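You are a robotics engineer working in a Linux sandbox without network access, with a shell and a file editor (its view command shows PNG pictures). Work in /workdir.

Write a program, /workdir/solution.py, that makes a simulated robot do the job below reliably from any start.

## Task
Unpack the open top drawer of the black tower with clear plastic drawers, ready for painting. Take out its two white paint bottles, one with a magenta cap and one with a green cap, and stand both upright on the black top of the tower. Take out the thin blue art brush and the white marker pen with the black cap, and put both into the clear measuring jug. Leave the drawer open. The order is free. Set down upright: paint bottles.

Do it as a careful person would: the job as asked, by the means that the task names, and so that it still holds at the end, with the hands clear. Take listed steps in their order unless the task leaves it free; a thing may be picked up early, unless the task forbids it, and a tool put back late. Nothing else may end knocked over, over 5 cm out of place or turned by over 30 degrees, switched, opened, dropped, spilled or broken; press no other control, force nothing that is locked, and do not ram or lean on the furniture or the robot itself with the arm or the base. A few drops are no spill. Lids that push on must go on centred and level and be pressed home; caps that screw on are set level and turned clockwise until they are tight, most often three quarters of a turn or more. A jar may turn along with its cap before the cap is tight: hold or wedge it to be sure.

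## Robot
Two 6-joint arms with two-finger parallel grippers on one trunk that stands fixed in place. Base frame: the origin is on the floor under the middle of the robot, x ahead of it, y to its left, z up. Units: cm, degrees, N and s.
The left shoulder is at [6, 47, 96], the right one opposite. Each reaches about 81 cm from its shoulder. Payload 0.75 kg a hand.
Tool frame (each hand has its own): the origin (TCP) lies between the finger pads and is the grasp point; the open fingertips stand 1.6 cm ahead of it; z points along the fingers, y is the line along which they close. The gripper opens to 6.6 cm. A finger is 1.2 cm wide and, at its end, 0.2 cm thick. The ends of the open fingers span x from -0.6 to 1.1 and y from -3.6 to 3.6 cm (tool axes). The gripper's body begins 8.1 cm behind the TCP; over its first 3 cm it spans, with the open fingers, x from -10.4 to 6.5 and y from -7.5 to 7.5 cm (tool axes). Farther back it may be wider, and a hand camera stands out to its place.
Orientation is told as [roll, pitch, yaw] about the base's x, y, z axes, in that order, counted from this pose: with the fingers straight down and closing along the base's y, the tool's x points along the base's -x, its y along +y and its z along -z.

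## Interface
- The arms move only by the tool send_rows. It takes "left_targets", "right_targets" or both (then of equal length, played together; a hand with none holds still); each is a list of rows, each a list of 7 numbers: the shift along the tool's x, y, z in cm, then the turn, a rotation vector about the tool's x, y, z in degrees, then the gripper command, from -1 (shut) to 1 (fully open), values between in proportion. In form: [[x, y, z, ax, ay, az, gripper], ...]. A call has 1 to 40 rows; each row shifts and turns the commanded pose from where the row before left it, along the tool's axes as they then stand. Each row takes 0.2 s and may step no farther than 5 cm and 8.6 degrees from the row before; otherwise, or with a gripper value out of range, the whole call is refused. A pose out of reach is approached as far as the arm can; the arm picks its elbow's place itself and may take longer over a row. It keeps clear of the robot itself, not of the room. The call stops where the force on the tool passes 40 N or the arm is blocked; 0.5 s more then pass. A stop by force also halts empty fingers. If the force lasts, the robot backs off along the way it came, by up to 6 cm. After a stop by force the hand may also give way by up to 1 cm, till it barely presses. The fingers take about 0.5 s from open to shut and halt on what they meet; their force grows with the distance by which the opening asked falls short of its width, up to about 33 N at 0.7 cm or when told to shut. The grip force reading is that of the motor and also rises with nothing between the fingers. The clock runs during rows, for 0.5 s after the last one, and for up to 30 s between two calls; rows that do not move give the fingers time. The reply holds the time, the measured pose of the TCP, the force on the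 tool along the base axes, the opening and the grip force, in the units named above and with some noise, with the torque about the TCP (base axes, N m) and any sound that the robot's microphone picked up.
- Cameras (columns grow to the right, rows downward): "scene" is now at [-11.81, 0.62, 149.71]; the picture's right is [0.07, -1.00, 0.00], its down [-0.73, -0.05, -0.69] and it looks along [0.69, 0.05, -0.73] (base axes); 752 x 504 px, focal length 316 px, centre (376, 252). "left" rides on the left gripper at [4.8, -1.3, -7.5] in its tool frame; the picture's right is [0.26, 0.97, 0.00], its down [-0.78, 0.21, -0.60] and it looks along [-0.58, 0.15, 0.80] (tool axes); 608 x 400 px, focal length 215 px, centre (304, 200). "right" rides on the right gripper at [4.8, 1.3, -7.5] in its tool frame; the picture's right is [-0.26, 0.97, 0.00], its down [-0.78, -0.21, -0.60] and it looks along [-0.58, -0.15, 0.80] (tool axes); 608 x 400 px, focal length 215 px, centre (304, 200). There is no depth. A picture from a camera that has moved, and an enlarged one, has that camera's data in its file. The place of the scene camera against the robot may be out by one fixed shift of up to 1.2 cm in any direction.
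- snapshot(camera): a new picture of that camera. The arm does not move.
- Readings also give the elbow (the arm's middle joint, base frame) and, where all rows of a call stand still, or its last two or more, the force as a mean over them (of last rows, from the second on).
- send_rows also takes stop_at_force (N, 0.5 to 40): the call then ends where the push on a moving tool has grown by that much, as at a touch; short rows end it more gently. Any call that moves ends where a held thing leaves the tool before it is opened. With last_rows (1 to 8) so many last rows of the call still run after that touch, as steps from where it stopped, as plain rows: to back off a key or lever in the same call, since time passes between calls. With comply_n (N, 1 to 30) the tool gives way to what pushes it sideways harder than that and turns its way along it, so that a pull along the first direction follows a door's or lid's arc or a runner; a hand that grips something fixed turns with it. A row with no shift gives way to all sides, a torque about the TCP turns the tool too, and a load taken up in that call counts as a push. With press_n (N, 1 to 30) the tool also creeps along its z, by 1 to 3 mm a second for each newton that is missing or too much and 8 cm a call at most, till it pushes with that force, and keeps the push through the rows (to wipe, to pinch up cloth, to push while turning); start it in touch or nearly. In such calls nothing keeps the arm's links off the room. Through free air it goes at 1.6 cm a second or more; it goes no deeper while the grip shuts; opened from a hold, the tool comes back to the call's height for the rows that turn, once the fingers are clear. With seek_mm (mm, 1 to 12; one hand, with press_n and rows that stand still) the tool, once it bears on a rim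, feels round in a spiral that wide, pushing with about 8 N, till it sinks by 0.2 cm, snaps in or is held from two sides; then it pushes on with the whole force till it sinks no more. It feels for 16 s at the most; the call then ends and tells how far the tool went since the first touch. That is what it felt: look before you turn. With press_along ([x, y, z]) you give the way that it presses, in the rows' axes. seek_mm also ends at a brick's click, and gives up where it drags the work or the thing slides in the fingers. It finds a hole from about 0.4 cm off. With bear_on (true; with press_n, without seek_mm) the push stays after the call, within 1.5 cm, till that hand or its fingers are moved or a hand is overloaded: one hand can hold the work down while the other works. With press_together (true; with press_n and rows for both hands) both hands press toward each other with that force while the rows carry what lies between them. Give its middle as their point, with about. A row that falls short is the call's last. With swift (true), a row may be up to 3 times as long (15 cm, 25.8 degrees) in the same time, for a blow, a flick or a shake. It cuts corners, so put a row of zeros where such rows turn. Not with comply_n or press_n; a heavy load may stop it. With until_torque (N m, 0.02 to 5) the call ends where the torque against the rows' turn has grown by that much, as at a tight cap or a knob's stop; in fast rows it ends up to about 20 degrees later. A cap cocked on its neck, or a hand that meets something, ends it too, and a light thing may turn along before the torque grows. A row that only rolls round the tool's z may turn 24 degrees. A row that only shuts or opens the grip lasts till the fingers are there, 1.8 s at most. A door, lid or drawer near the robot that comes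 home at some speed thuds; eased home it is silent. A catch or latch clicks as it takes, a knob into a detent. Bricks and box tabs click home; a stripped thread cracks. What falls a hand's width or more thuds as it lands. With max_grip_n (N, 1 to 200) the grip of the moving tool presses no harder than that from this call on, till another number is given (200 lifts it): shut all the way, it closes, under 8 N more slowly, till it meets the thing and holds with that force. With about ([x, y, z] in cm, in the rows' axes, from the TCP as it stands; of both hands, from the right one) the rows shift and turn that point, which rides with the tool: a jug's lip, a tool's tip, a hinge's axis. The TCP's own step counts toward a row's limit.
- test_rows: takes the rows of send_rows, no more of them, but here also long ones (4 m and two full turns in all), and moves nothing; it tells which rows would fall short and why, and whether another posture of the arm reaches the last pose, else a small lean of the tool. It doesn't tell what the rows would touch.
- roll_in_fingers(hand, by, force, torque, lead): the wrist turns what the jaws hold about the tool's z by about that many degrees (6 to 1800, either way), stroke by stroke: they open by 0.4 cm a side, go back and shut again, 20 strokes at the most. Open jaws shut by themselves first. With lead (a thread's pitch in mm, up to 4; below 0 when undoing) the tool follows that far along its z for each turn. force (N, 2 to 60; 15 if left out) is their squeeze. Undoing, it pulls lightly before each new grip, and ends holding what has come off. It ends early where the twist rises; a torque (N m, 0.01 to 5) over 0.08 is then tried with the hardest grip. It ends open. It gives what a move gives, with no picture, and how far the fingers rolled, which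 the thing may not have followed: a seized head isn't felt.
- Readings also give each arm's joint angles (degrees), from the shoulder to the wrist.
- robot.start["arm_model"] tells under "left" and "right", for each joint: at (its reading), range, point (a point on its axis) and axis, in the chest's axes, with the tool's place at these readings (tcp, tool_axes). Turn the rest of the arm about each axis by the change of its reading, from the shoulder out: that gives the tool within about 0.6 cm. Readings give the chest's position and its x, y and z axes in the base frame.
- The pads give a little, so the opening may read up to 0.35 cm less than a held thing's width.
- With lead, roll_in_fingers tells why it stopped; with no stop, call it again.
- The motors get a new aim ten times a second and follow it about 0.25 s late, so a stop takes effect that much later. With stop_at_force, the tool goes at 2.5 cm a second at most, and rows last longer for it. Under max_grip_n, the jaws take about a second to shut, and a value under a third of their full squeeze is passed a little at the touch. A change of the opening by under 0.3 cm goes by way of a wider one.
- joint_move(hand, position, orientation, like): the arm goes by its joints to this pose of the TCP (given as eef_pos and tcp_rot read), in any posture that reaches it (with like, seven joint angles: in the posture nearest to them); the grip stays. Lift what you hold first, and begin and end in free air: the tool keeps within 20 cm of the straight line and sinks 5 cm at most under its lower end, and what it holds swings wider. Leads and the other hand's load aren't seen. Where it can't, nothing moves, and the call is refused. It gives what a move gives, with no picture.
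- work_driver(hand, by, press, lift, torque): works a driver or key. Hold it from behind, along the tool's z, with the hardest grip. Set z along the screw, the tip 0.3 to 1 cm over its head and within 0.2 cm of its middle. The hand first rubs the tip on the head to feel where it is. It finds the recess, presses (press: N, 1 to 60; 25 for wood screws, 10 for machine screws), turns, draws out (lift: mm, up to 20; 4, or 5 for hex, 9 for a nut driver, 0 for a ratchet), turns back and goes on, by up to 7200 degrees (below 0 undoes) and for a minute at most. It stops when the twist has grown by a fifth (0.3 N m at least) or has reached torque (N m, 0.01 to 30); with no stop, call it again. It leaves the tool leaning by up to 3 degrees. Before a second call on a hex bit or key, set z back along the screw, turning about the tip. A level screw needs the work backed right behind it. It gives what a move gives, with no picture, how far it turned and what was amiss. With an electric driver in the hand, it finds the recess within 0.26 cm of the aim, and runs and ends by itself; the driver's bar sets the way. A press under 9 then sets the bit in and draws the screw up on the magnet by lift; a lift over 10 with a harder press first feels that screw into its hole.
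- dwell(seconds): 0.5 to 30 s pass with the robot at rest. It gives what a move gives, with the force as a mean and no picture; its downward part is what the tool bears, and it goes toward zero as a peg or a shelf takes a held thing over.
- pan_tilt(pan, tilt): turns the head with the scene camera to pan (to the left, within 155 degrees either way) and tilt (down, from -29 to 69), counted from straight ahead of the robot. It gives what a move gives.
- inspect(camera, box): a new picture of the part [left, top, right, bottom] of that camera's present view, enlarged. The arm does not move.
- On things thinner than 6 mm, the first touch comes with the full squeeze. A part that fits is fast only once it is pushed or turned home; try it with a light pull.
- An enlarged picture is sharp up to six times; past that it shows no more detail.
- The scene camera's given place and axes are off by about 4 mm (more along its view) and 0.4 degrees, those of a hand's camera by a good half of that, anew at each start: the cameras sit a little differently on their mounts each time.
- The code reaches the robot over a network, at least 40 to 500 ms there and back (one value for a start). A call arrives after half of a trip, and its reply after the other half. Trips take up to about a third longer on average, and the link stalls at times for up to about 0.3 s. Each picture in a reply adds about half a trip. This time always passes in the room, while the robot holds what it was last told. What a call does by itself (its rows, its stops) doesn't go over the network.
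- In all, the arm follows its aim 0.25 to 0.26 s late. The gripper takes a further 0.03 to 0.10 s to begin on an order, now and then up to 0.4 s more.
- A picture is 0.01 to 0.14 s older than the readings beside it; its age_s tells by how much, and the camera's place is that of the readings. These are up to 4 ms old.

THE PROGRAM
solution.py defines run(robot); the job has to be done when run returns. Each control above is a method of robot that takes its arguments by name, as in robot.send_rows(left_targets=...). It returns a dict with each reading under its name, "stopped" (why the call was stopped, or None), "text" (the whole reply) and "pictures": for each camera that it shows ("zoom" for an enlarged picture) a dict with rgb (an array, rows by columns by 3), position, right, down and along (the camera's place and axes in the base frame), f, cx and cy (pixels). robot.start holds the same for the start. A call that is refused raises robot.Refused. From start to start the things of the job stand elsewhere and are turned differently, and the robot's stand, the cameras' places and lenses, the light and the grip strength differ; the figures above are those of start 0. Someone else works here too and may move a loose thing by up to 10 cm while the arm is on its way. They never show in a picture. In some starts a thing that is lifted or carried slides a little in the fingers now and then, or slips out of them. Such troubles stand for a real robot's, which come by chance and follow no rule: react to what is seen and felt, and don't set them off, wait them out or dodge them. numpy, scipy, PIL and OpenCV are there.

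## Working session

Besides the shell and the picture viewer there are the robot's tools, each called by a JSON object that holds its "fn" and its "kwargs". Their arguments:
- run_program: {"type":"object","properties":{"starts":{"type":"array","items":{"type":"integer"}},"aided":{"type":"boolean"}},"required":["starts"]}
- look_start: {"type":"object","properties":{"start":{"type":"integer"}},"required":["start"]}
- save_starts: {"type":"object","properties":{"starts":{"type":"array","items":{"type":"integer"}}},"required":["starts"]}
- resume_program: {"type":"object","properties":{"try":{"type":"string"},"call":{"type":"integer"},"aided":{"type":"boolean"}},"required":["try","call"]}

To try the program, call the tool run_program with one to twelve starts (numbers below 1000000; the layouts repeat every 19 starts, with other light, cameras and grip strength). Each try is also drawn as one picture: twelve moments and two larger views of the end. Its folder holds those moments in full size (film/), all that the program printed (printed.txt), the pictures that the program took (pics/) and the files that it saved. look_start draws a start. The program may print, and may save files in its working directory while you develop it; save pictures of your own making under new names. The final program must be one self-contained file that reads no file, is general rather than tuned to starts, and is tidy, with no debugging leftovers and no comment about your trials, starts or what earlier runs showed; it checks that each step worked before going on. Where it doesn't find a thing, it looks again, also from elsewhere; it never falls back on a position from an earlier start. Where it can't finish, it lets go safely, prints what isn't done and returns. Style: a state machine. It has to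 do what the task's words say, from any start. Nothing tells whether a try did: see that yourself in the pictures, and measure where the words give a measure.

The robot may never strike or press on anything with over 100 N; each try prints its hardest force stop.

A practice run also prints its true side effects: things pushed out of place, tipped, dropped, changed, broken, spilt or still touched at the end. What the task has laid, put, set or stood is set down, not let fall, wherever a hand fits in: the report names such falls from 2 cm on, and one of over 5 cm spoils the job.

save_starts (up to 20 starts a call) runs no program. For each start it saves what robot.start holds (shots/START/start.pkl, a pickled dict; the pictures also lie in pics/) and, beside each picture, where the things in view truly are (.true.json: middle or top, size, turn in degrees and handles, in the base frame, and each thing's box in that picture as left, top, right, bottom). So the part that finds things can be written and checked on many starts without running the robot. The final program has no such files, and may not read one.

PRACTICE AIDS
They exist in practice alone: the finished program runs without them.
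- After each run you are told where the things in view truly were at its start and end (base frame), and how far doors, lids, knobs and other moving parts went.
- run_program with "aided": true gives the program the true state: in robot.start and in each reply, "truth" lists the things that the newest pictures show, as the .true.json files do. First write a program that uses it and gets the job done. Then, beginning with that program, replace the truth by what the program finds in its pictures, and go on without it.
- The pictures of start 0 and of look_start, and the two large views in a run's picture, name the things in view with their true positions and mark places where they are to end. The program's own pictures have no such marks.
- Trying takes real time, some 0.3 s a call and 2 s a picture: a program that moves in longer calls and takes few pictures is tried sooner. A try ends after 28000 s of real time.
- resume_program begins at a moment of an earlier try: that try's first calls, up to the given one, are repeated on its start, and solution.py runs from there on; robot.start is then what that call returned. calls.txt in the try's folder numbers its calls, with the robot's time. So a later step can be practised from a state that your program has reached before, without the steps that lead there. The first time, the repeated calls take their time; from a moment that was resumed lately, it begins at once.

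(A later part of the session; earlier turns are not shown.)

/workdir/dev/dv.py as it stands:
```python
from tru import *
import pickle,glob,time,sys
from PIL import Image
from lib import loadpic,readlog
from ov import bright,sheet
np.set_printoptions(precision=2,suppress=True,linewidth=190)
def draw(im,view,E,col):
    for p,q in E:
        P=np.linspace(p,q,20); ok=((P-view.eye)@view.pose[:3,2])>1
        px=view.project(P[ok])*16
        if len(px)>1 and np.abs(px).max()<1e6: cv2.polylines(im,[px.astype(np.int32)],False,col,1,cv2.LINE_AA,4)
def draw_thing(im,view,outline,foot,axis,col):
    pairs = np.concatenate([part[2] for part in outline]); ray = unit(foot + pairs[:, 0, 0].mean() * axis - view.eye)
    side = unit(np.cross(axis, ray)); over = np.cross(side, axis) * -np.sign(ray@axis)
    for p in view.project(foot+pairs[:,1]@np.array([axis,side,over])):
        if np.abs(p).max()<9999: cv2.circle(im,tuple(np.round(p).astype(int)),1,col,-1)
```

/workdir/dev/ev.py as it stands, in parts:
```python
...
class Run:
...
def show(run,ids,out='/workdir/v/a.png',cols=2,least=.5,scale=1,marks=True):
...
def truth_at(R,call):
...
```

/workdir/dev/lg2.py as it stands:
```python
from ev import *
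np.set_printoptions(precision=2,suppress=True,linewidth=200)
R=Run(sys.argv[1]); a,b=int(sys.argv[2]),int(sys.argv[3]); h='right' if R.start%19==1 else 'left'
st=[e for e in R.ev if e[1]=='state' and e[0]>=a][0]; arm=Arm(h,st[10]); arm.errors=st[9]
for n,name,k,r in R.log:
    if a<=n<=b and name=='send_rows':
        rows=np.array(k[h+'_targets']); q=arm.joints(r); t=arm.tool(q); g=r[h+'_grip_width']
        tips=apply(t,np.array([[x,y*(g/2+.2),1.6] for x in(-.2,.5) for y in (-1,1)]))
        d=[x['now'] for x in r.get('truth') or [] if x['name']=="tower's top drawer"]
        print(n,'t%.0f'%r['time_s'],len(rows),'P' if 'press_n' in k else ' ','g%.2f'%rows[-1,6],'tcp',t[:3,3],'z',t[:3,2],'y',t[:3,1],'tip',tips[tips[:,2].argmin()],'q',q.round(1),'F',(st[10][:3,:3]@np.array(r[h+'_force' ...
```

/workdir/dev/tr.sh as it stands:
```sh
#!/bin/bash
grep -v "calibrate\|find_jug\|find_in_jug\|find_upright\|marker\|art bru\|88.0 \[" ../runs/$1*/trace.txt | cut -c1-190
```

```bash
cd /workdir/dev; python3 lg2.py 030_start9 93 122 | cut -c1-220; ./tr.sh 030_start9 | grep "^\[\(91\|102\|11[0-9]\|12[0-9]\)\]" | grep -v "== " | cut -c1-170; python3 - <<'E'
from ev import *
R=Run('030_start9')
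for c in (91,94,102,105,108,115): 
    t=truth_at(R,c)[0][GREEN]; print(c,t.n,t.foot,t.axis,t.sure)
show('030_start9',[17,18,19,20,21,22],cols=3,least=.45,scale=.85)
E
```

```text
93 t293 24   g0.32 tcp [40.46  9.82 74.97] z [ 0.43  0.11 -0.89] y [ 0.9  -0.03  0.43] tip [38.99  9.88 72.48] q [-44.7  42.9  92.3  -6.9  71.7 -85.5] F [-3. -1.  3.] w 4.42 [27.82] 
95 t295 5   g0.32 tcp [41.08  9.21 72.26] z [ 0.42  0.09 -0.9 ] y [ 0.91 -0.06  0.42] tip [39.57  9.31 69.79] q [-44.5  45.4  93.9  -5.6  66.9 -83.6] F [-6.  1.  4.] w 4.42 [27.82] 
96 t296 5   g0.32 tcp [41.53  9.15 71.12] z [ 0.42  0.09 -0.9 ] y [ 0.91 -0.06  0.41] tip [39.83  9.24 68.58] q [-44.4  46.2  95.2  -5.7  64.3 -83.6] F [-0. -2. 38.] w 4.79 [27.82] 
97 t298 4   g0.32 tcp [41.58  9.24 70.98] z [ 0.42  0.09 -0.9 ] y [ 0.91 -0.06  0.41] tip [39.83  9.34 68.42] q [-44.5  46.4  95.2  -5.8  64.2 -83.5] F [-0.  0. -0.] w 4.91 [27.76] stopped in row 3 (le
98 t301 25   g0.32 tcp [38.01  7.61 77.83] z [ 0.3   0.14 -0.94] y [ 0.95 -0.15  0.28] tip [36.18  7.99 75.62] q [-41.3  37.7  93.   -7.5  68.3 -74.9] F [6. 0. 5.] w 4.42 [27.75] stopped in row 9 (le
99 t305 15   g0.32 tcp [ 42.71   2.43 109.73] z [-0.13  0.02 -0.99] y [-0.04 -1.   -0.02] tip [ 42.89   0.05 108.03] q [-35.6  -5.7  89.8  -2.4  88.7  11.9] F [-2.  0. -5.] w 4.4 [27.75] 
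100 t307 2   g1.00 tcp [ 42.71   2.43 109.73] z [-0.13  0.02 -0.99] y [-0.04 -1.   -0.02] tip [ 42.85  -1.04 108.01] q [-35.6  -5.7  89.8  -2.4  88.7  11.9] F [-1.  1.  0.] w 6.58 [27.75] 
103 t324 2   g1.00 tcp [ 42.67   2.42 109.73] z [-0.13  0.02 -0.99] y [-0.04 -1.   -0.02] tip [ 42.81  -1.05 108.02] q [-35.6  -5.7  89.8  -2.4  88.6  11.9] F [-0. -0.  1.] w 6.58 [27.75] 
104 t329 19   g1.00 tcp [38.99  7.78 75.3 ] z [ 0.38  0.2  -0.9 ] y [0.92 0.03 0.39] tip [36.41  7.78 72.45] q [-40.   42.9  90.9 -10.3  70.9 -83.7] F [-5. -0.  3.] w 6.58 [27.75] 
106 t345 2   g1.00 tcp [39.46  7.88 75.06] z [ 0.39  0.21 -0.9 ] y [0.91 0.04 0.4 ] tip [36.91  7.88 72.18] q [-40.   43.   91.6 -10.5  70.8 -83.8] F [0. 0. 2.] w 6.58 [27.75] 
107 t346 4   g1.00 tcp [38.95  7.42 74.88] z [ 0.34  0.07 -0.94] y [0.94 0.07 0.34] tip [36.24  7.1  72.17] q [-42.8  41.3  93.5  -3.6  66.1 -90.2] F [-16.  -2.  -7.] w 6.58 [27.75] 
109 t349 6   g1.00 tcp [40.4   7.49 71.29] z [ 0.35  0.07 -0.93] y [0.93 0.06 0.36] tip [37.72  7.18 68.55] q [-42.9  44.9  95.9  -3.6  60.9 -89.8] F [-4. -0.  4.] w 6.58 [27.75] 
110 t351 6   g1.00 tcp [40.9   7.48 69.27] z [ 0.35  0.06 -0.94] y [0.93 0.07 0.35] tip [38.31  7.16 66.57] q [-42.9  47.2  96.6  -3.6  57.7 -89.8] F [ 9. -1. 25.] w 6.39 [27.75] 
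111 t352 3   g1.00 tcp [40.67  7.5  69.34] z [ 0.35  0.07 -0.94] y [0.93 0.07 0.35] tip [38.03  7.17 66.63] q [-42.8  47.3  96.1  -3.9  58.  -89.7] F [-2. -0.  4.] w 6.48 [27.51] stopped in row 3 (le
112 t360 32   g1.00 tcp [ 42.91   0.71 110.09] z [-0.13  0.06 -0.99] y [-0.08 -1.   -0.05] tip [ 42.9   -2.71 108.27] q [-31.4  -5.2  88.6  -4.9  89.9  18.2] F [ 1.  1. -9.] w 6.58 [27.5] 
115 t381 2   g1.00 tcp [ 42.93   0.61 110.61] z [-0.15  0.05 -0.99] y [-0.08 -1.   -0.04] tip [ 42.9   -2.82 108.81] q [-31.3  -5.6  88.1  -4.8  90.   18.2] F [-5. -1. -0.] w 6.58 [27.5] 
116 t386 19   g1.00 tcp [38.88  7.88 74.79] z [ 0.37  0.21 -0.9 ] y [0.92 0.05 0.39] tip [36.29  7.85 71.95] q [-39.9  43.5  90.9 -10.9  70.  -84. ] F [-4. -1.  5.] w 6.58 [27.5] 
118 t389 5   g1.00 tcp [39.83  8.2  71.91] z [ 0.37  0.21 -0.91] y [0.92 0.06 0.39] tip [37.24  8.14 69.08] q [-40.3  46.1  93.  -11.2  65.2 -83.9] F [-5. -1.  5.] w 6.58 [27.5] 
119 t390 5   g1.00 tcp [40.41  8.56 69.43] z [ 0.36  0.21 -0.91] y [0.92 0.05 0.38] tip [37.84  8.51 66.64] q [-40.7  48.7  94.1 -11.8  61.  -83.1] F [-13.  -4.  10.] w 6.46 [27.51] 
120 t391 2   g1.00 tcp [40.45  8.57 69.42] z [ 0.36  0.21 -0.91] y [0.93 0.06 0.37] tip [37.86  8.51 66.64] q [-40.7  48.5  94.5 -11.9  60.5 -83.1] F [-12.  -4.  14.] w 6.48 [27.5] 
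121 t392 2   g1.00 tcp [40.43  8.55 69.44] z [ 0.36  0.2  -0.91] y [0.93 0.05 0.37] tip [37.82  8.5  66.65] q [-40.8  48.5  94.4 -11.6  60.6 -83.1] F [11. -1. 20.] w 6.51 [27.5] 
122 t394 2   g-1.00 tcp [40.64  8.64 69.14] z [ 0.37  0.2  -0.91] y [0.92 0.05 0.38] tip [38.81  8.63 66.65] q [-41.   49.   94.3 -11.4  60.7 -83.2] F [ 0. -3. 15.] w 4.87 [27.55] 
[91]    find_lying magenta 66.5 [17, 18] 0.36 [ 41.49 -12.21  69.1 ] [0. 1. 0.]
[91]    find_lying green p 66.5 [17, 18] 0.59 [41.73 -3.1  69.1 ] [0.03 1.   0.  ]
[91]    end survey tcp [ 44.78  -8.29 105.69] q [ -8.1  -2.5  96.  -21.3  83.7  53.3] gap 6.59 front 47.050000000000004 cpu 3.9
[91]    best_grasp [ 0.    8.   79.    0.75  0.55  1.2   0.95] cost 31.6
[91]    best_detour [ 0.   13.6  97.49  0.33  0.51  1.26  0.53] cost 21.0
[102]    find_lying magenta 66.5 [20, 21] 0.32 [28.53  9.91 69.1 ] [ 0.92 -0.4   0.  ]
[102]    find_lying green p 66.5 [20, 21] 0.75 [40.39 14.85 69.1 ] [ 0.05 -1.    0.  ]
[102]    end survey tcp [ 42.81   2.54 109.77] q [-35.6  -5.7  89.8  -2.4  88.7  11.9] gap 6.58 front 46.95 cpu 3.8
[102]    best_grasp [ 1.    6.   79.    1.   -0.47  3.4   0.08] cost 10.1
[102]    best_detour [ 1.    5.17 83.17  0.03 -0.46  3.4   0.3 ] cost 13.1
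[111]    end take tcp [40.53  7.78 69.42] q [-42.8  47.3  96.1  -3.9  58.  -89.7] gap 6.48 front 46.95 cpu 0.0
[111] PRINT take: stopped in row 3 (left hand): the force on the tool passed its limit at 40 N (the readings are from after the stop); the commanded pose is now the measu
[111]    end recover tcp [40.53  7.78 69.42] q [-42.8  47.3  96.1  -3.9  58.  -89.7] gap 6.48 front 46.95 cpu 0.0
[114]    find_lying magenta 66.5 [24, 25] 0.32 [30.73 10.   69.1 ] [ 0.77 -0.64  0.  ]
[114]    find_lying green p 66.5 [24, 25] 0.70 [40.   14.79 69.1 ] [ 0.06 -1.    0.  ]
[114]    end survey tcp [ 43.07   0.84 110.18] q [-31.4  -5.2  88.6  -4.9  89.9  18.2] gap 6.58 front 46.7 cpu 4.7
[114]    best_grasp [ 1.    6.   79.    0.   -0.46  3.4  -0.92] cost 10.3
[114]    best_detour [ 1.    4.75 81.46  1.   -0.46  3.11  0.5 ] cost 13.2
[116]    end approach tcp [38.74  8.15 74.94] q [-39.9  43.5  90.9 -10.9  70.  -84. ] gap 6.58 front 46.7 cpu 16.5
[117]    find_near green p [26] 0.63 [40.3  14.96 68.99] [ 0.05 -1.    0.  ]
[117]    end take_aim tcp [38.74  8.12 74.93] q [-39.9  43.5  90.9 -10.9  70.  -84. ] gap 6.58 front 46.7 cpu 0.4
[124]    end take tcp [40.66  8.9  72.26] q [-41.   44.6  95.8 -11.1  63.9 -83.7] gap 4.87 front 46.7 cpu 0.1 held [ 5.9  -0.    1.46] [-0.98 -0.   -0.19]
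[124]    best_put [ 0.99  0.99 42.29 -0.92 -0.61  0.28] cost 7.3
[125]    end carry tcp [23.96  7.81 98.19] q [ -66.7   35.3   87.2   86.8   80.3 -120.4] gap 4.87 front 46.7 cpu 1.4 held [ 5.9  -0.    1.46] [-0.98 -0.   -0.19]
[127]    find_held green p [27, 28] 0.55 [24.52  9.02 91.99] [-0.06 -0.06  1.  ]
[127]    end check_load tcp [23.96  7.81 98.17] q [ -66.7   35.3   87.2   86.8   80.3 -120.4] gap 4.87 front 46.7 cpu 1.5 held [ 6.3  -0.16 -0.46] [-1.   -0.01 -0.05]
[127]    best_put [ 1.    1.   42.01 -0.99 -1.    1.49] cost 10.5
[128]    end carry tcp [15.39 15.45 97.76] q [ -67.7   40.8   81.6  106.3   61.  -125.3] gap 4.87 front 46.7 cpu 1.0 held [ 6.3  -0.16 -0.46] [-1.   -0.01 -0.05]
91 91 [42.9  13.48 69.1 ] [ 0.03 -1.    0.  ] True
94 94 [42.9  13.48 69.1 ] [ 0.03 -1.    0.  ] True
102 102 [40.35 14.89 69.1 ] [ 0.05 -1.    0.  ] True
105 105 [40.35 14.89 69.1 ] [ 0.05 -1.    0.  ] True
108 108 [40.35 14.89 69.1 ] [ 0.05 -1.    0.  ] True
115 115 [39.98 14.88 69.1 ] [ 0.06 -1.    0.  ] True
```

```bash
cd /workdir; ls; ls dev src; wc -l src/*; cat dev/sol_wrap.py; cat dev/build.py
```

```text
dev
pics
runs
shots
solution.py
src
src_v1
src_v2
src_v3
src_v4
src_v5
src_v6
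start0
tools_sum.py
v
dev:
__pycache__
ba.npy
ba.py
ba2.py
br.py
build.py
dv.py
e1.py
e2.py
ed.py
edges.py
ev.py
lg.py
lg2.py
lib.py
o2.py
ov.py
prof.py
prog.py
prog_old.py
sol_lying.py
sol_resume.py
sol_wrap.py
t1.py
t2.py
t_cal.py
t_cal2.py
t_cap.py
t_col.py
t_cup.py
t_det.py
t_drawer.py
t_fol.py
t_force.py
t_front.py
t_front2.py
t_gap.py
t_graze.py
t_held.py
t_held2.py
t_held3.py
t_held4.py
t_injug.py
t_jug.py
t_late.py
t_lyb.py
t_lying.py
t_lys.py
t_move.py
t_moved.py
t_near.py
t_near_what.py
t_ontop.py
t_out.py
t_p1.py
t_path.py
t_plan.py
t_pull.py
t_re.py
t_rim.py
t_sc.py
t_sc2.py
t_slip.py
t_stiff.py
t_sur.py
t_takes.py
t_touch.py
t_tower.py
t_tower2.py
t_wb.py
tr.sh
tru.py
wrap.py

src:
a_base.py
b_plan.py
c_view.py
d_find.py
e_hand.py
f_job.py
  244 src/a_base.py
  421 src/b_plan.py
  240 src/c_view.py
  279 src/d_find.py
   82 src/e_hand.py
  414 src/f_job.py
 1680 total
import sys
sys.path.insert(0,'/workdir/dev')
import wrap
def run(robot):
    wrap.go(robot)
import glob
src=''.join(open(f).read() for f in sorted(glob.glob('/workdir/src/[a-z]_*.py')))
open('/workdir/dev/prog.py','w').write(src.rstrip()+'\n')
print(src.count('\n'),'lines')
```

```bash
cd /workdir; cat src/f_job.py
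```

```text
# ---------------------------------------------------------------- the job

TOWER_SEEN, JUG_SEEN, HELD_SEEN, SEEN, SURE = 15, 0.42, 0.44, 0.48, 0.62
IN_JUG = {MARKER: 0.56, BRUSH: 0.45}        # the jug's own streaks look somewhat like the marker
TRIES, MISSES, BUMPS, DRAWER_PLAY = 9, 30, 5, 0.55
PANS = (0, -30, 30, -15, 15, -50, 50)


class Job:
    """The state machine: each state is a method that returns the next one."""

    def __init__(self, robot):
        self.robot, self.world = robot, None
        self.reading, self.picture = robot.start, robot.start["pictures"]["scene"]
        self.lifted, self.put_away, self.done, self.tries = set(), set(), set(), dict.fromkeys(KINDS, 0)
        self.misses, self.pulls, self.turns, self.outlooks = 0, 0, 0, []
        self.kind = self.held = self.first_view = None

    def run(self):
        state = self.locate
        while state:
            try:
                state = state()
            except (Setback, ValueError, self.robot.Refused) as trouble:
                print(f"{state.__name__}: {trouble}")
                state = self.recover if self.world else None
        left = [kind.name for kind in KINDS if kind not in self.done]
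        if self.world and abs(self.world.front - self.first_front) > DRAWER_PLAY:
            left.append("drawer back as it was")
        print("Not done: " + ", ".join(left) if left else "All four things are in their places.")

    def gives_up(self):
        return self.misses >= MISSES or self.hand.bumps >= BUMPS

    # ---- looking

    def zoom(self, camera, whole, points):
        """A picture of the part of the camera's view that holds these points."""
        size, pixels = np.array(whole.rgb.shape[1::-1]), whole.project(points)
        low, high = np.clip(pixels.min(0) - 8, 0, size), np.clip(pixels.max(0) + 8, 0, size)
        part = size * np.clip(((high - low) / size).max(), 0.2, 1)
        low = np.clip((low + high - part) / 2, 0, size - part)
        return self.robot.inspect(camera=camera, box=[int(x) for x in (*low, *(low + part))])["pictures"]["zoom"]

    def scene_view(self, low=FLOOR_Z):
        front = self.world.front if low < TOP_Z else 30
        outline = (-20, TOP_Z), (0, 112), (22, 112), (front, RIM_Z), (front, low)
        picture = self.zoom("scene", self.scene, np.array([(x, y, z) for x, z in outline for y in (-20, 20)], float))
        view = View(picture, self.scene.pose, self.scene.gains)
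        view.hide_arm(*self.arm.links(self.hand.q), self.hand.gap)
        return view

    def hand_view(self, points=None):
        """A picture of the hand camera, enlarged round these points; it also corrects the arm's errors."""
        arm, q = self.arm, self.hand.q
        if points is None:
            picture = self.robot.snapshot(camera=arm.hand)["pictures"][arm.hand]
        else:
            picture = self.zoom(arm.hand, self.lens, apply(inv(self.hand.tool), points))
        mount = inv(arm.chain(q)[1]) @ camera_pose(picture)
        view = View(picture, arm.tool(q) @ mount, self.lens.gains)
        view.hide_fingers(arm.tool(q), self.hand.gap)
        arm.doubt = arm.doubt + np.diag(np.repeat([0, 0, 0.1, 0.3, 0.05, 0.3], 3) ** 2)
        view.fit = calibrate(arm, view, q, mount, self.world.front)
        return view

    def see_drawer(self, view):
        self.first_view = self.first_view or view
        travel = drawer_travel(self.first_view, view, self.first_front)
        if travel is not None:
            self.world.front = self.first_front + travel
        return travel is not None

    def see_jug(self, views):
        world = self.world
        bottles = [world.things[kind].foot for kind in self.done if kind.bottle]
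        score, foot, handles = find_jug([view.without(world.hulls(None, False)) for view in views], world.jug, bottles)
        if score > JUG_SEEN:
            if world.jug is None or norm(foot - world.jug) > 1.5 or self.held is None:
                world.handles = handles
            world.jug = foot
        return score > JUG_SEEN

    def see(self, kind, views):
        """Where the thing is, or None, and whether that is where it belongs."""
        world, outline = self.world, OUTLINES[kind]
        on_top = [view.without(world.hulls(kind, True)) for view in views]
        views = [view.without(world.hulls(kind, False)) for view in views]
        doubt = SURE - SEEN if kind in self.put_away else 0
        places = [(-doubt, False, find_lying(kind, views, FLOOR_Z, world.in_drawer))]
        if kind.bottle:
            places.append((0.15 - doubt, False, find_upright(outline, views, FLOOR_Z, world.in_drawer)))
        if kind in self.lifted:
            places.append(((SEEN - SURE) * (kind is not BRUSH), False, find_lying(kind, on_top, TOP_Z, world.on_top)))
            if kind.bottle:
                places.append((0.15, True, find_upright(outline, views, TOP_Z, world.on_top)))
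            elif world.jug is not None:
                places.append((doubt, True, find_in_jug(kind, views, world.jug)))
        bonus, home, (score, foot, axis) = max(places, key=lambda place: place[0] + place[2][0])
        enough = IN_JUG[kind] if home and kind in IN_JUG else SEEN - 0.02 * (len(self.outlooks) - 1)
        return (Thing(kind, foot, axis), home) if score + min(bonus, 0) > enough else (None, False)

    def spots(self, places):
        """The cost of standing a bottle there: near the edge, near other things, or in the way to the jug."""
        places, way_in = places[..., :2], (self.world.jug[:2], self.arm.origin()[:2])
        cells = np.round((places + 19) * 2).astype(int)
        cost = 2 * np.exp((np.abs(places).max(-1) - 15) / 1.2) + risk(self.bare[cells[..., 0], cells[..., 1]] - 2.6)
        return cost + 3 * np.exp(-(line_distance(places, *way_in) / 7) ** 2)

    # ---- moving

    def way_to(self, goal):
        if np.isfinite(goal).all():
            for size in (900, 2500):
                path = plan_path(self.world, self.hand.q, goal, self.hand.gap, self.held, size)
                if path is not None:
                    return even(path, 200)
        raise Setback("no clear way")

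    def travel(self, path):
        """Follow the path, the slower the nearer it comes to anything."""
        held = self.held
        room = self.world.clearance(path, self.hand.gap, held and held.balls(), held and held.kind)
        pace = np.clip(0.55 * room[1:], 0.8, 2.2 if held else 3)
        rows = np.r_[0, np.cumsum(norm(np.diff(path, axis=0) * JOINT_LEVER) / pace)]
        picks = np.searchsorted(rows, np.linspace(0, rows[-1], int(rows[-1]) + 2))
        self.hand.follow(path[picks.clip(max=len(path) - 1)])
        self.feel_load()

    def go_to_outlook(self):
        outlook = best_outlook(self.world, self.lens, self.scene, self.hand.q, self.outlooks)
        self.travel(self.way_to(outlook))
        self.outlooks.append(outlook)

    def feel_load(self):
        if self.held and not self.holds():
            raise Setback(f"the {self.kind.name} has left the fingers")

    def holds(self):
        width = self.kind.width(self.grasp[1])
        return 0.6 * width - 0.3 < self.hand.gap < width + 0.7

    def loosen(self):
        """Open the fingers a little if anything is between them."""
        if self.hand.gap > 0.2:
            self.hand.open(self.hand.gap + (2.6 if self.kind.bottle else 1.5))
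            self.hand.send(np.zeros((2, 6)))

    def back_off(self):
        self.loosen()
        self.hand.slide(backed(self.hand.tool, Choice.BACK[-1]), 1.0)

    def let_go(self):
        self.world.things[self.kind], self.held = self.held.moved(self.hand.tool), None
        self.back_off()

    # ---- states

    def locate(self):
        """Find the tower, and take the arm that is nearer to its drawer."""
        picture, start = self.picture, self.robot.start
        score, base = find_tower(picture)
        if score < TOWER_SEEN:
            return self.turn_head
        self.scene = View(picture, base @ camera_pose(picture))
        corners = tower_edges(self.scene.eye, OPEN_FRONT)[:12].reshape(-1, 3)
        close = View(self.zoom("scene", self.scene, corners), self.scene.pose)
        front = find_front(close, OPEN_FRONT)
        x = fit_edges(close, close.segments(), front, view_doubt(close, [0.8, 0.8, 0.6, 0.4, 0.4, 0.4]))[1]
        self.scene.pose = self.scene.pose @ twist(x)
        base = self.scene.pose @ inv(camera_pose(picture))
        self.arm = min((Arm(side, base) for side in ("left", "right")),
                       key=lambda arm: norm(arm.origin() - [20, 0, TOP_Z]))
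        self.hand, self.world = Hand(self.robot, self.arm, self.reading), World(self.arm, front)
        self.first_front = self.wanted_front = front
        close.pose, self.scene.gains = self.scene.pose, white_balance(self.scene)
        if self.see_jug([close]):
            self.world.cups = find_cups([close], self.world.jug)
        picture = start["pictures"][self.arm.hand]
        self.lens = View(picture, inv(self.arm.chain(self.arm.joints(start))[1]) @ camera_pose(picture))
        self.lens.hide_fingers(np.eye(4), OPENING)
        return self.learn_arm

    def turn_head(self):
        """Look for the tower again, with the head turned another way."""
        self.world = None
        if self.turns == len(PANS):
            raise Setback("the tower is not in sight")
        self.reading = self.robot.pan_tilt(pan=PANS[self.turns], tilt=48)
        self.turns += 1
        self.picture = self.robot.snapshot(camera="scene")["pictures"]["scene"]
        return self.locate

    def learn_arm(self):
        """Look at the tower from unlike postures, which shows whether it is there, and the errors of the arm."""
        fits = []
        for _ in range(3):
            self.go_to_outlook()
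            view = self.hand_view()
            self.lens.gains = white_balance(view)
            fits.append(view.fit)
        self.outlooks = []
        return self.survey if np.mean(fits) > TOWER_SEEN + 2 - self.turns else self.turn_head

    def survey(self):
        """Look at everything from above the drawer, and choose what comes next."""
        world = self.world
        self.go_to_outlook()
        if self.hand.gap < OPENING - 0.3:
            self.hand.open(OPENING)
        views = [self.hand_view(np.vstack([SIGHTS, SIGHTS[SIGHTS[:, 2] == TOP_Z] + 20 * UP])), self.scene_view()]
        seen = {"drawer": self.see_drawer(views[1]), "jug": self.see_jug(views)}
        missing = {name for name in seen if not seen[name]}
        if not self.lifted and "jug" not in missing:
            world.cups = find_cups(views, world.jug)
        self.bare = bare_top(views)
        for kind in KINDS:
            thing, home = self.see(kind, views)
            if thing is None:
                missing.add(kind)
            else:
                world.things[kind] = thing
                (self.done.add if home else self.done.discard)(kind)
        waiting = [kind for kind in KINDS if kind not in self.done and self.tries[kind] < TRIES and not self.gives_up()]
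        ready = [kind for kind in waiting if kind not in missing and world.jug is not None]
        if missing & ({waiting[0], "jug"} if waiting else {"drawer"}) and len(self.outlooks) < 5:
            return self.survey
        self.outlooks = []
        if not ready:
            self.wanted_front = self.first_front
        if abs(world.front - self.wanted_front) > DRAWER_PLAY + 0.4 * bool(ready) and self.pulls < 8 - 3 * bool(ready):
            return self.slide_drawer
        if not ready:
            return None
        self.kind = ready[0]
        return self.approach

    def slide_drawer(self):
        """Ease the drawer out to reach something at its back, or back to where it stood."""
        hand, pull = self.hand, self.wanted_front - self.world.front
        self.pulls += 1
        tool, cost = best_rim_grasp(self.world, hand.q, pull)
        if cost > 20:
            raise Setback("no room to take hold of the drawer")
        hand.open(RIM_GAP)
        self.travel(self.way_to(self.arm.solve(backed(tool, Choice.BACK[-1]))))
        self.hand_view()
        hand.slide(tool, 0.3)
        try:
            hand.open(0)
            hand.slide(shift([pull, 0, 0]) @ hand.tool, 0.25, 0.3)
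            self.world.front += pull
        finally:
            hand.open(RIM_GAP)
        hand.slide(backed(hand.tool, Choice.BACK[-1]), 1.0)
        return self.survey

    def approach(self):
        """Choose a grasp and go to just before it."""
        self.choice, thing = Choice(self.world, self.kind, self.spots), self.world.things[self.kind]
        self.grasp, cost = self.choice.best_grasp(thing)
        far_back = thing.ground() < RIM_Z and self.world.on_top(thing.middle()) < 3
        if cost > 12 and far_back and self.wanted_front < FARTHEST_FRONT - 1:
            self.wanted_front = FARTHEST_FRONT
            return self.slide_drawer
        self.tries[self.kind] += 1
        self.detour = None
        if cost > 10 and not thing.upright():
            first, motion, whole = self.choice.best_detour(thing)
            if whole + 3.5 < cost:
                self.grasp, self.detour, cost = first, motion, whole
        if cost > 60:
            raise Setback("no grasp with room for the hand")
        tool, gap, _ = (x[0] for x in self.choice.grasps(thing, self.grasp[None]))
        self.hand.open(gap)
        self.travel(self.way_to(self.arm.solve(backed(tool, Choice.BACK[-1]))))
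        return self.take_aim

    def take_aim(self):
        """Make sure that the thing is still there, and find it exactly."""
        thing, view = self.world.things[self.kind], self.hand_view()
        score, foot, axis = find_near(thing, view)
        found = Thing(self.kind, foot, axis)
        if self.kind is BRUSH and thing.ground() < RIM_Z:
            other, foot, axis = find_lying(BRUSH, [view], FLOOR_Z, self.world.in_drawer)
            score = 0 if other > score + 0.1 and Thing(BRUSH, foot, axis).away_from(found) > 2.5 else score
        if score < SEEN - 0.05 or found.away_from(thing) > 2.5:
            raise Setback(f"the {self.kind.name} is not where it was")
        self.world.things[self.kind] = found
        before, now = (self.choice.grasp_cost(t, self.grasp[None])[0] for t in (thing, found))
        return self.take if now < 1.5 * before + 3 or self.tries[self.kind] > 3 else self.approach

    def take(self):
        hand, thing = self.hand, self.world.things[self.kind]
        tool, gap, _ = (x[0] for x in self.choice.grasps(thing, self.grasp[None]))
        hand.slide(backed(tool, 3.0), 0.4)
        if self.kind.bottle:
            hand.slide(tool, 0.25)
        else:
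            hand.slide(shift((1.0 + gap / 2 * abs(tool[2, 1])) * UP) @ tool, 0.3)
            hand.touch_down(3.0)
            for play in (0.8, 0.15):        # where one finger is lower, it leaves the ground as they close
                if (hand.gap - 2 * self.kind.rest - play) * abs(tool[2, 1]) > 0.4 * self.kind.rest:
                    hand.open(2 * self.kind.rest + play)
                    hand.touch_down(1.0)
        hand.open(0)
        if not self.holds():
            self.back_off()
            raise Setback(f"the fingers have missed the {self.kind.name}")
        foot, axis = (x[0] for x in self.choice.held(thing, self.grasp[None]))
        foot = foot - ((hand.tool - tool)[:3, 3] * [1, 1, self.kind.bottle]) @ tool[:3, :3]
        self.held = Thing(self.kind, foot * [1, 0, 1], unit(axis * [1, 0, 1]))
        self.taken_from = hand.tool @ frame(self.held.foot, self.held.axis, (0, 1, 0))
        self.lifted.add(self.kind)
        self.put_away.discard(self.kind)
        del self.world.things[self.kind]
        self.looks = 0
        hand.slide(shift(3 * UP) @ hand.tool, 0.8)
        self.feel_load()
        return self.carry if self.detour is None else self.lay_down

    def put_pose(self):
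        return self.choice.puts(self.held.foot, self.held.axis, self.put[None])[0][0]

    def carry(self):
        """Bring the thing over its place, with halts for a look before the top and before the jug's mouth."""
        self.put, cost = self.choice.best_put(self.held, self.hand.q)
        if cost > 45 or self.looks > 8:
            return self.lay_down
        path = self.way_to(self.arm.solve(shift(3.5 * UP) @ self.put_pose()))
        ends = apply(self.arm.tool(path), self.held.at(np.array([0, self.kind.length])))
        halts = [((ends[..., 2].min(1) > TOP_Z) & (self.world.on_top(ends).min(1) < 4)).argmax()]
        if not self.kind.bottle:
            halts.append((norm((ends - self.world.jug - JUG_HEIGHT * UP) * [1, 1, 2]).min(1) < 8).argmax())
        halts = [i for i in halts if norm(ends[i] - ends[0]).max() > 6]
        self.arrived, self.way_in = not halts, path[:min(halts, default=len(path)) + 1]
        self.travel(self.way_in)
        return self.check_load

    def check_load(self):
        """See how the thing sits in the fingers, and where the jug and the other bottle are now."""
        world, planned, before = self.world, self.put_pose(), self.held
        views = [self.hand_view(), self.scene_view(TOP_Z)]
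        score, foot, axis = find_held(self.held, self.hand.tool, views)
        if score > HELD_SEEN:
            self.held = Thing(self.kind, foot, axis).moved(inv(self.hand.tool))
        self.looks += 1
        upset = score <= HELD_SEEN or self.held.away_from(before) > 3
        if upset and self.arrived and not self.kind.bottle and self.looks < 6:
            return self.withdraw
        views = [view.without([self.held.moved(self.hand.tool).balls()]) for view in views]
        self.see_jug(views)
        for kind in self.done & {MAGENTA, GREEN}:
            score, foot, axis = find_upright(OUTLINES[kind], views, TOP_Z, world.on_top)
            if score > SURE:
                world.things[kind] = Thing(kind, foot, axis)
        change = untwist(inv(planned) @ self.put_pose())
        cost = self.choice.put_cost(self.held.foot, self.held.axis, self.put[None])[0]
        steady = norm(change[:3]) < 2.5 and norm(change[3:]) < 12 and cost < 15 + 4 * self.looks
        return self.set_down if self.arrived and steady else self.carry

    def withdraw(self):
        """The stick may have met something in the jug: take it out again by the way it went in."""
        self.arrived = False
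        self.travel(self.way_in[::-1])
        return self.check_load

    def set_down(self):
        hand, tool = self.hand, self.put_pose()
        hand.slide(shift(2.5 * UP) @ tool, 0.8)
        self.feel_load()
        if not self.kind.bottle:
            hand.slide(tool, 0.5, 0.5)
        elif not hand.touch_down(5.0) or apply(hand.tool, self.held.foot)[2] > TOP_Z + 1.4:
            raise Setback("the bottle has not met the top squarely")
        self.feel_load()
        self.put_away.add(self.kind)
        self.let_go()
        return self.survey

    def lay_down(self):
        """Set the thing down where it came from, or else where it can be taken with a better grasp."""
        place = self.taken_from if self.detour is None else self.detour @ self.taken_from
        tool = place @ inv(frame(self.held.foot, self.held.axis, (0, 1, 0)))
        self.travel(self.way_to(self.arm.solve(shift(3 * UP) @ tool)))
        self.hand.slide(shift(1.2 * UP) @ tool, 0.4)
        return self.release

    def release(self):
        """Lower the thing until something bears it, and let go."""
        hand = self.hand
        if not hand.touch_down(25.0):
            raise Setback(f"nothing bears the {self.kind.name} yet")
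        if not self.kind.bottle:        # room for the lower finger as it opens
            hand.slide(shift((0.2 + 0.8 * abs(hand.tool[2, 1])) * UP) @ hand.tool, np.inf)
        self.let_go()
        return self.survey

    def recover(self):
        """After a setback: go on with what is still held, or else look again. After too many, put it down and stop."""
        self.misses += 1
        if self.held is not None and self.holds():
            self.looks, self.detour = self.looks + 1, None
            if self.looks < 14:
                return self.lay_down if self.gives_up() else self.carry
            return self.release if self.looks < 17 else None
        self.held = None
        if self.hand.grip == -1:
            self.loosen()
        return None if self.gives_up() else self.survey


def run(robot):
    Job(robot).run()
```

```bash
cd /workdir; cat src/a_base.py src/e_hand.py
```

```text
"""Unpack the open top drawer of the tower: bottles onto its top, marker and brush into the jug.

Lengths are in cm and angles in degrees. Places are given in the tower's frame: its origin is on
the floor under the middle of the top, x points the way the drawer opens, and z points up.
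"""
from copy import copy
from dataclasses import dataclass, replace

import cv2
import numpy as np
from scipy.sparse import csr_matrix
from scipy.sparse.csgraph import dijkstra
from scipy.spatial import cKDTree
from scipy.spatial.transform import Rotation

X, Y, Z = 0, 1, 2
UP = np.array([0.0, 0.0, 1.0])
RNG = np.random.default_rng(0)

# ---------------------------------------------------------------- shapes of the things

TOP_Z, TOP_UNDER, TOP_HALF = 88.0, 86.9, 19.5
TOP_TINT = np.array([1.045, 0.98, 0.97])
FLOOR_Z, RIM_Z, DRAWER_HALF, DRAWER_LENGTH = 66.5, 86.6, 18.0, 37.4
OPEN_FRONT, FARTHEST_FRONT = 47.2, 49.3
JUG_FOOT, JUG_RIM, JUG_HEIGHT, JUG_FLOOR, JUG_HANDLE = 5.0, 5.95, 14.5, 0.6, 9.5
CUP_FOOT, CUP_RIM, CUP_HEIGHT = 3.0, 4.05, 7.2


@dataclass(frozen=True)
class Kind:
    """A round thing; s runs along its axis from the foot, or from the plain end."""
    name: str
    bottle: bool
    length: float
    rest: float         # height of the axis when it lies
    hull: tuple         # capsules (s0, s1, radius) that enclose it
    grip: tuple         # places to hold it, counted from the end that goes down
    angles: range       # between its axis and the fingers
    spin: float         # how far the hand may lean sideways over it where it lies
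    swing: float        # how far the closing fingers may turn it there

    def width(self, s):
        return np.where(self.bottle & (s > 12.5), 3.1, 2 * self.rest)


BOTTLE_HULL = ((1.6, 9.9, 2.75), (12.5, 14.1, 1.85))
MAGENTA = Kind("magenta paint bottle", True, 15.2, 2.6, BOTTLE_HULL, (14.3,), range(15, 96, 8), 50, 0)
GREEN = replace(MAGENTA, name="green paint bottle")
MARKER = Kind("marker pen", False, 12.9, 0.95, ((0.6, 12.3, 1.0),), (11.4,), range(37, 80, 6), 21, 0)
BRUSH = Kind("art brush", False, 22.5, 0.45, ((0.3, 22.2, 0.45),), (13.0, 15.5), range(46, 95, 8), 21, 18)
KINDS = (MAGENTA, GREEN, MARKER, BRUSH)


@dataclass
class Thing:
    kind: Kind
    foot: np.ndarray
    axis: np.ndarray

    def at(self, s):
        return self.foot + np.multiply.outer(s, self.axis)

    def middle(self):
        return self.at(self.kind.length / 2)

    def moved(self, pose):
        return Thing(self.kind, apply(pose, self.foot), pose[:3, :3] @ self.axis)

    def balls(self):
        return thing_balls(self.kind, self.foot, self.axis)

    def upright(self):
        return self.axis[2] > 0.7

    def ground(self):
        return self.foot[2] - (0 if self.upright() else self.kind.rest)

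    def away_from(self, other):
        ends = [0, self.kind.length]
        return norm(self.at(ends) - other.at(ends)).max()


# ---------------------------------------------------------------- poses (4 x 4, singly or stacked)

def norm(v):
    return np.linalg.norm(v, axis=-1)


def unit(v):
    return v / np.maximum(norm(v), 1e-9)[..., None]


def ramp(x, full):
    return np.clip(x / full, 0, 1)


def vec(*parts):
    return np.stack(np.broadcast_arrays(*parts), -1).astype(float)


def polar(length, degrees, z=0.0):
    return vec(length * np.cos(np.radians(degrees)), length * np.sin(np.radians(degrees)), z)


def shift(v):
    v = np.asarray(v, float)
    pose = np.tile(np.eye(4), v.shape[:-1] + (1, 1))
    pose[..., :3, 3] = v
    return pose


def turn(axis, degrees):
    a = np.radians(degrees)
    pose = np.tile(np.eye(4), np.shape(a) + (1, 1))
    i, j = (axis + 1) % 3, (axis + 2) % 3
    pose[..., i, i] = pose[..., j, j] = np.cos(a)
    pose[..., j, i], pose[..., i, j] = np.sin(a), -np.sin(a)
    return pose


def twist(x):
    """The pose of a shift x[:3] and a rotation vector x[3:]."""
    x = np.array(x, float)
    pose = shift(x[..., :3])
    pose[..., :3, :3] = Rotation.from_rotvec(x[..., 3:], degrees=True).as_matrix()
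    return pose


def untwist(pose):
    return np.concatenate([pose[..., :3, 3], Rotation.from_matrix(pose[..., :3, :3]).as_rotvec(degrees=True)], -1)


def frame(origin, z, y):
    """The pose at origin with this z axis, and its y axis as near to y as can be."""
    x = unit(np.cross(y, z))
    pose = shift(origin + 0 * x)
    pose[..., :3, 0], pose[..., :3, 1], pose[..., :3, 2] = x, np.cross(z, x), z
    return pose


def apply(pose, points):
    if np.ndim(points) == 1:
        return pose[..., :3, :3] @ points + pose[..., :3, 3]
    return points @ np.swapaxes(pose[..., :3, :3], -1, -2) + pose[..., None, :3, 3]


def inv(pose):
    back = pose.copy()
    back[..., :3, :3] = np.swapaxes(pose[..., :3, :3], -1, -2)
    back[..., :3, 3] = -(back[..., :3, :3] @ pose[..., :3, 3:])[..., 0]
    return back


# ---------------------------------------------------------------- the arm

JOINT_LOW = np.array([-170, -100, 28, -168, 12, -168])
JOINT_HIGH = np.array([170, 68.8, 172, 168, 120, 168])
UPPER_ARM, FOREARM, HAND_LENGTH, OPENING = np.array([5.955, 0, 30]), 30.0, 20.0, 6.6


class Arm:
    """Kinematics of one arm, in the tower's frame, with the errors that the hand camera has shown.

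    errors: shift and turn of the tower, offsets of the joints, shift and turn of the tool.
    """
    SPREAD = np.repeat([0.8, 0.4, 0.5, 1.5, 0.3, 2.0], 3)

    def __init__(self, hand, base):
        self.hand, self.base = hand, base
        self.shoulder = shift([6, 47 if hand == "left" else -47, 96])
        self.signs = np.array([-1, 1, 1, -1, 1, -1]) if hand == "left" else np.ones(6)
        self.errors, self.doubt = np.zeros(18), np.diag(self.SPREAD ** 2)

    def joints(self, reading):
        return np.array(reading[self.hand + "_joint angles"])[[0, 1, 3, 4, 5, 6]] * self.signs

    def chain(self, q):
        """Elbow and tool in the robot's base frame, as the motors would read them."""
        q = np.moveaxis(q, -1, 0)
        elbow = self.shoulder @ turn(Z, q[0]) @ turn(Y, q[1]) @ shift(UPPER_ARM) @ turn(Y, q[2] - 90)
        wrist = elbow @ shift([FOREARM, 0, 0]) @ turn(X, q[3]) @ turn(Y, q[4]) @ turn(X, q[5])
        return elbow, wrist @ (turn(Y, 90) @ shift([0, 0, HAND_LENGTH]))

    def origin(self):
        return apply(self.base, self.shoulder[:3, 3])

    def placed(self, errors):
        return shift(TOP_Z * UP) @ twist(errors[:6]) @ shift(-TOP_Z * UP) @ self.base

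    def links(self, q, errors=None):
        """Elbow and tool where they truly are."""
        errors = self.errors if errors is None else errors
        elbow, tool = self.chain(q + errors[6:12])
        base = self.placed(errors)
        return base @ elbow, base @ tool @ twist(errors[12:])

    def tool(self, q):
        return self.links(q)[1]

    def solve(self, tool):
        """Joint readings that bring the tool there, elbow up; NaN where there are none."""
        end = inv(self.placed(self.errors) @ self.shoulder) @ tool @ inv(twist(self.errors[12:]))
        wrist = end[..., :3, 3] - HAND_LENGTH * end[..., :3, 2]
        far, upper = np.clip(norm(wrist), 1, 60.5), norm(UPPER_ARM)
        waist = np.degrees(np.arctan2(wrist[..., 1], wrist[..., 0]))
        rise = np.arctan2(wrist[..., 2], norm(wrist[..., :2]))
        lift = np.degrees(rise + np.arccos((upper ** 2 + far ** 2 - FOREARM ** 2) / (2 * upper * far)))
        dip = np.degrees(np.arccos((FOREARM ** 2 + far ** 2 - upper ** 2) / (2 * FOREARM * far)) - rise)
        shoulder = np.degrees(np.arctan2(UPPER_ARM[2], UPPER_ARM[0])) - lift
        m = turn(Y, -dip) @ turn(Z, -waist) @ end @ turn(Y, -90)
        q = vec(waist, shoulder, dip - shoulder + 90, np.degrees(np.arctan2(m[..., 1, 0], -m[..., 2, 0])),
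                np.degrees(np.arccos(np.clip(m[..., 0, 0], -1, 1))),
                np.degrees(np.arctan2(m[..., 0, 1], m[..., 0, 2]))) - self.errors[6:12]
        ok = (q > JOINT_LOW).all(-1) & (q < JOINT_HIGH).all(-1)
        return np.where(ok[..., None], q, np.nan)


# Balls (x, y, z, radius) that fill the hand, in the tool's frame; a finger's y counts from its pad.
FINGER = np.array([[0.2, 0.15, 1.3, 0.35]] + [[0.15 + side * x, r, z, r] for side in (-1, 1) for x, z, r in
                  ((0.5, 0, 0.5), (0.8, -1.7, 0.85), (1.1, -3.5, 1.2), (1.4, -5.3, 1.3))])
PALM = np.array([[x, y, -8.5, 1.6] for x in (-0.5, 0.9) for y in (-6.2, -3.3, 0, 3.3, 6.2)]
                + [[4.9, 0, -8.6, 2.3]] + [[x, 0, -11.6, 2.8] for x in (-4, -6.8, -9.2)]
                + [[0, 0, z, 3.5] for z in (-11.5, -14.5, -17.5, -20)])
FOREARM_BALLS = np.array([[x, 0, 0, r] for x, r in ((27, 3.8), (24, 3.8), (21, 3.8), (17, 3), (13, 3), (8, 3.5))])


def moved_balls(pose, balls):
    centres = apply(pose, balls[..., :3])
    return np.concatenate([centres, np.broadcast_to(balls[..., 3:], centres.shape[:-1] + (1,))], -1)


def finger_balls(gap):
    balls = np.tile(FINGER, np.shape(gap) + (2, 1))
    balls[..., 1] = (balls[..., 1] + np.asarray(gap)[..., None] / 2) * np.repeat([-1, 1], len(FINGER))
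    return balls


def thing_balls(kind, foot, axis):
    s, r = np.array([(s, r) for a, b, r in kind.hull for s in np.linspace(a, b, int((b - a) / 1.6) + 2)]).T
    centres = foot[..., None, :] + s[:, None] * axis[..., None, :]
    return np.concatenate([centres, np.broadcast_to(r[:, None], centres.shape[:-1] + (1,))], -1)


# ---------------------------------------------------------------- moving the hand

STIFFNESS = 17.0        # of the arm, in N for a cm up or down


class Setback(Exception):
    """A step did not work; the job looks again and goes on from there."""


class Hand:
    """Drives one arm. Friction makes a joint trail its command, so the command leads by as much."""
    LEAD_UP, LEAD_DOWN = np.array([0.1, 0.4, 0.4, 0.1, 0.05, 0]), np.array([-0.1, -1.6, -0.2, -0.1, -0.3, 0])

    def __init__(self, robot, arm, reading):
        self.robot, self.arm, self.reading = robot, arm, reading
        self.lead, self.grip, self.bumps = np.zeros(6), 1.0, 0

    @property
    def q(self):
        return self.arm.joints(self.reading)

    @property
    def tool(self):
        return self.arm.tool(self.q)

    @property
    def gap(self):
        return self.reading[self.arm.hand + "_grip_width"]

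    def send(self, steps, **options):
        rows = [[*map(float, step), self.grip] for step in steps]
        for first in range(0, len(rows), 40):
            self.reading = self.robot.send_rows(**{self.arm.hand + "_targets": rows[first:first + 40]}, **options)
            stopped = self.reading["stopped"] or ""
            if stopped or "out of reach" in self.reading["text"]:
                self.lead = np.zeros(6)
                self.bumps += "force" in stopped or "blocked" in stopped
                raise Setback(stopped or "out of reach")

    def open(self, gap):
        self.grip = float(np.clip(2 * gap / OPENING - 1, -1, 1))
        self.send(np.zeros((2, 6)))

    def follow(self, path):
        """One row for each set of joint readings after the first, or more where a step is too long."""
        aims = [self.q + self.lead]
        for before, q in zip(path, path[1:]):
            lead = np.where(q > before + 0.06, self.LEAD_UP, np.where(q < before - 0.06, self.LEAD_DOWN, self.lead))
            jump = untwist(inv(self.arm.chain(aims[-1])[1]) @ self.arm.chain(q + lead)[1])
            aims += list(np.linspace(aims[-1], q + lead, int(max(norm(jump[:3]) / 4, norm(jump[3:]) / 7)) + 2)[1:])
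            self.lead = lead
        poses = self.arm.chain(np.array(aims))[1]
        self.send(np.vstack([untwist(inv(poses[:-1]) @ poses[1:]), np.zeros((1, 6))]))

    def slide(self, tool, close=0.2, step=0.8):
        """Go there by a short straight way, and again until the readings agree."""
        goal = self.arm.solve(tool)
        if not np.isfinite(goal).all():
            raise Setback("out of reach")
        for _ in range(3):
            self.follow(between(self.q, goal, step))
            if norm(self.tool[:3, 3] - tool[:3, 3]) < close:
                break

    def touch_down(self, most):
        """Creep straight down till the hand touches, then ease off. True if it touches within that distance.

        A finger that still bore on the drawer's floor would drag the drawer along as it moves.
        """
        start = self.tool[2, 3]
        self.slide(shift(-0.3 * UP) @ self.tool, np.inf)
        for _ in range(12):
            height = self.tool[2, 3]
            self.send(np.zeros((6, 6)), press_n=2.5, press_along=[float(x) for x in -self.tool[2, :3]])
            touches = height - self.tool[2, 3] < 0.1
            if touches or start - self.tool[2, 3] > most:
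                break
        ease = np.clip(self.reading[self.arm.hand + "_force"][2] / STIFFNESS, 0.4, 0.85)
        self.send([[*(ease * self.tool[2, :3]), 0, 0, 0], np.zeros(6)])
        self.lead = np.zeros(6)
        return touches
```

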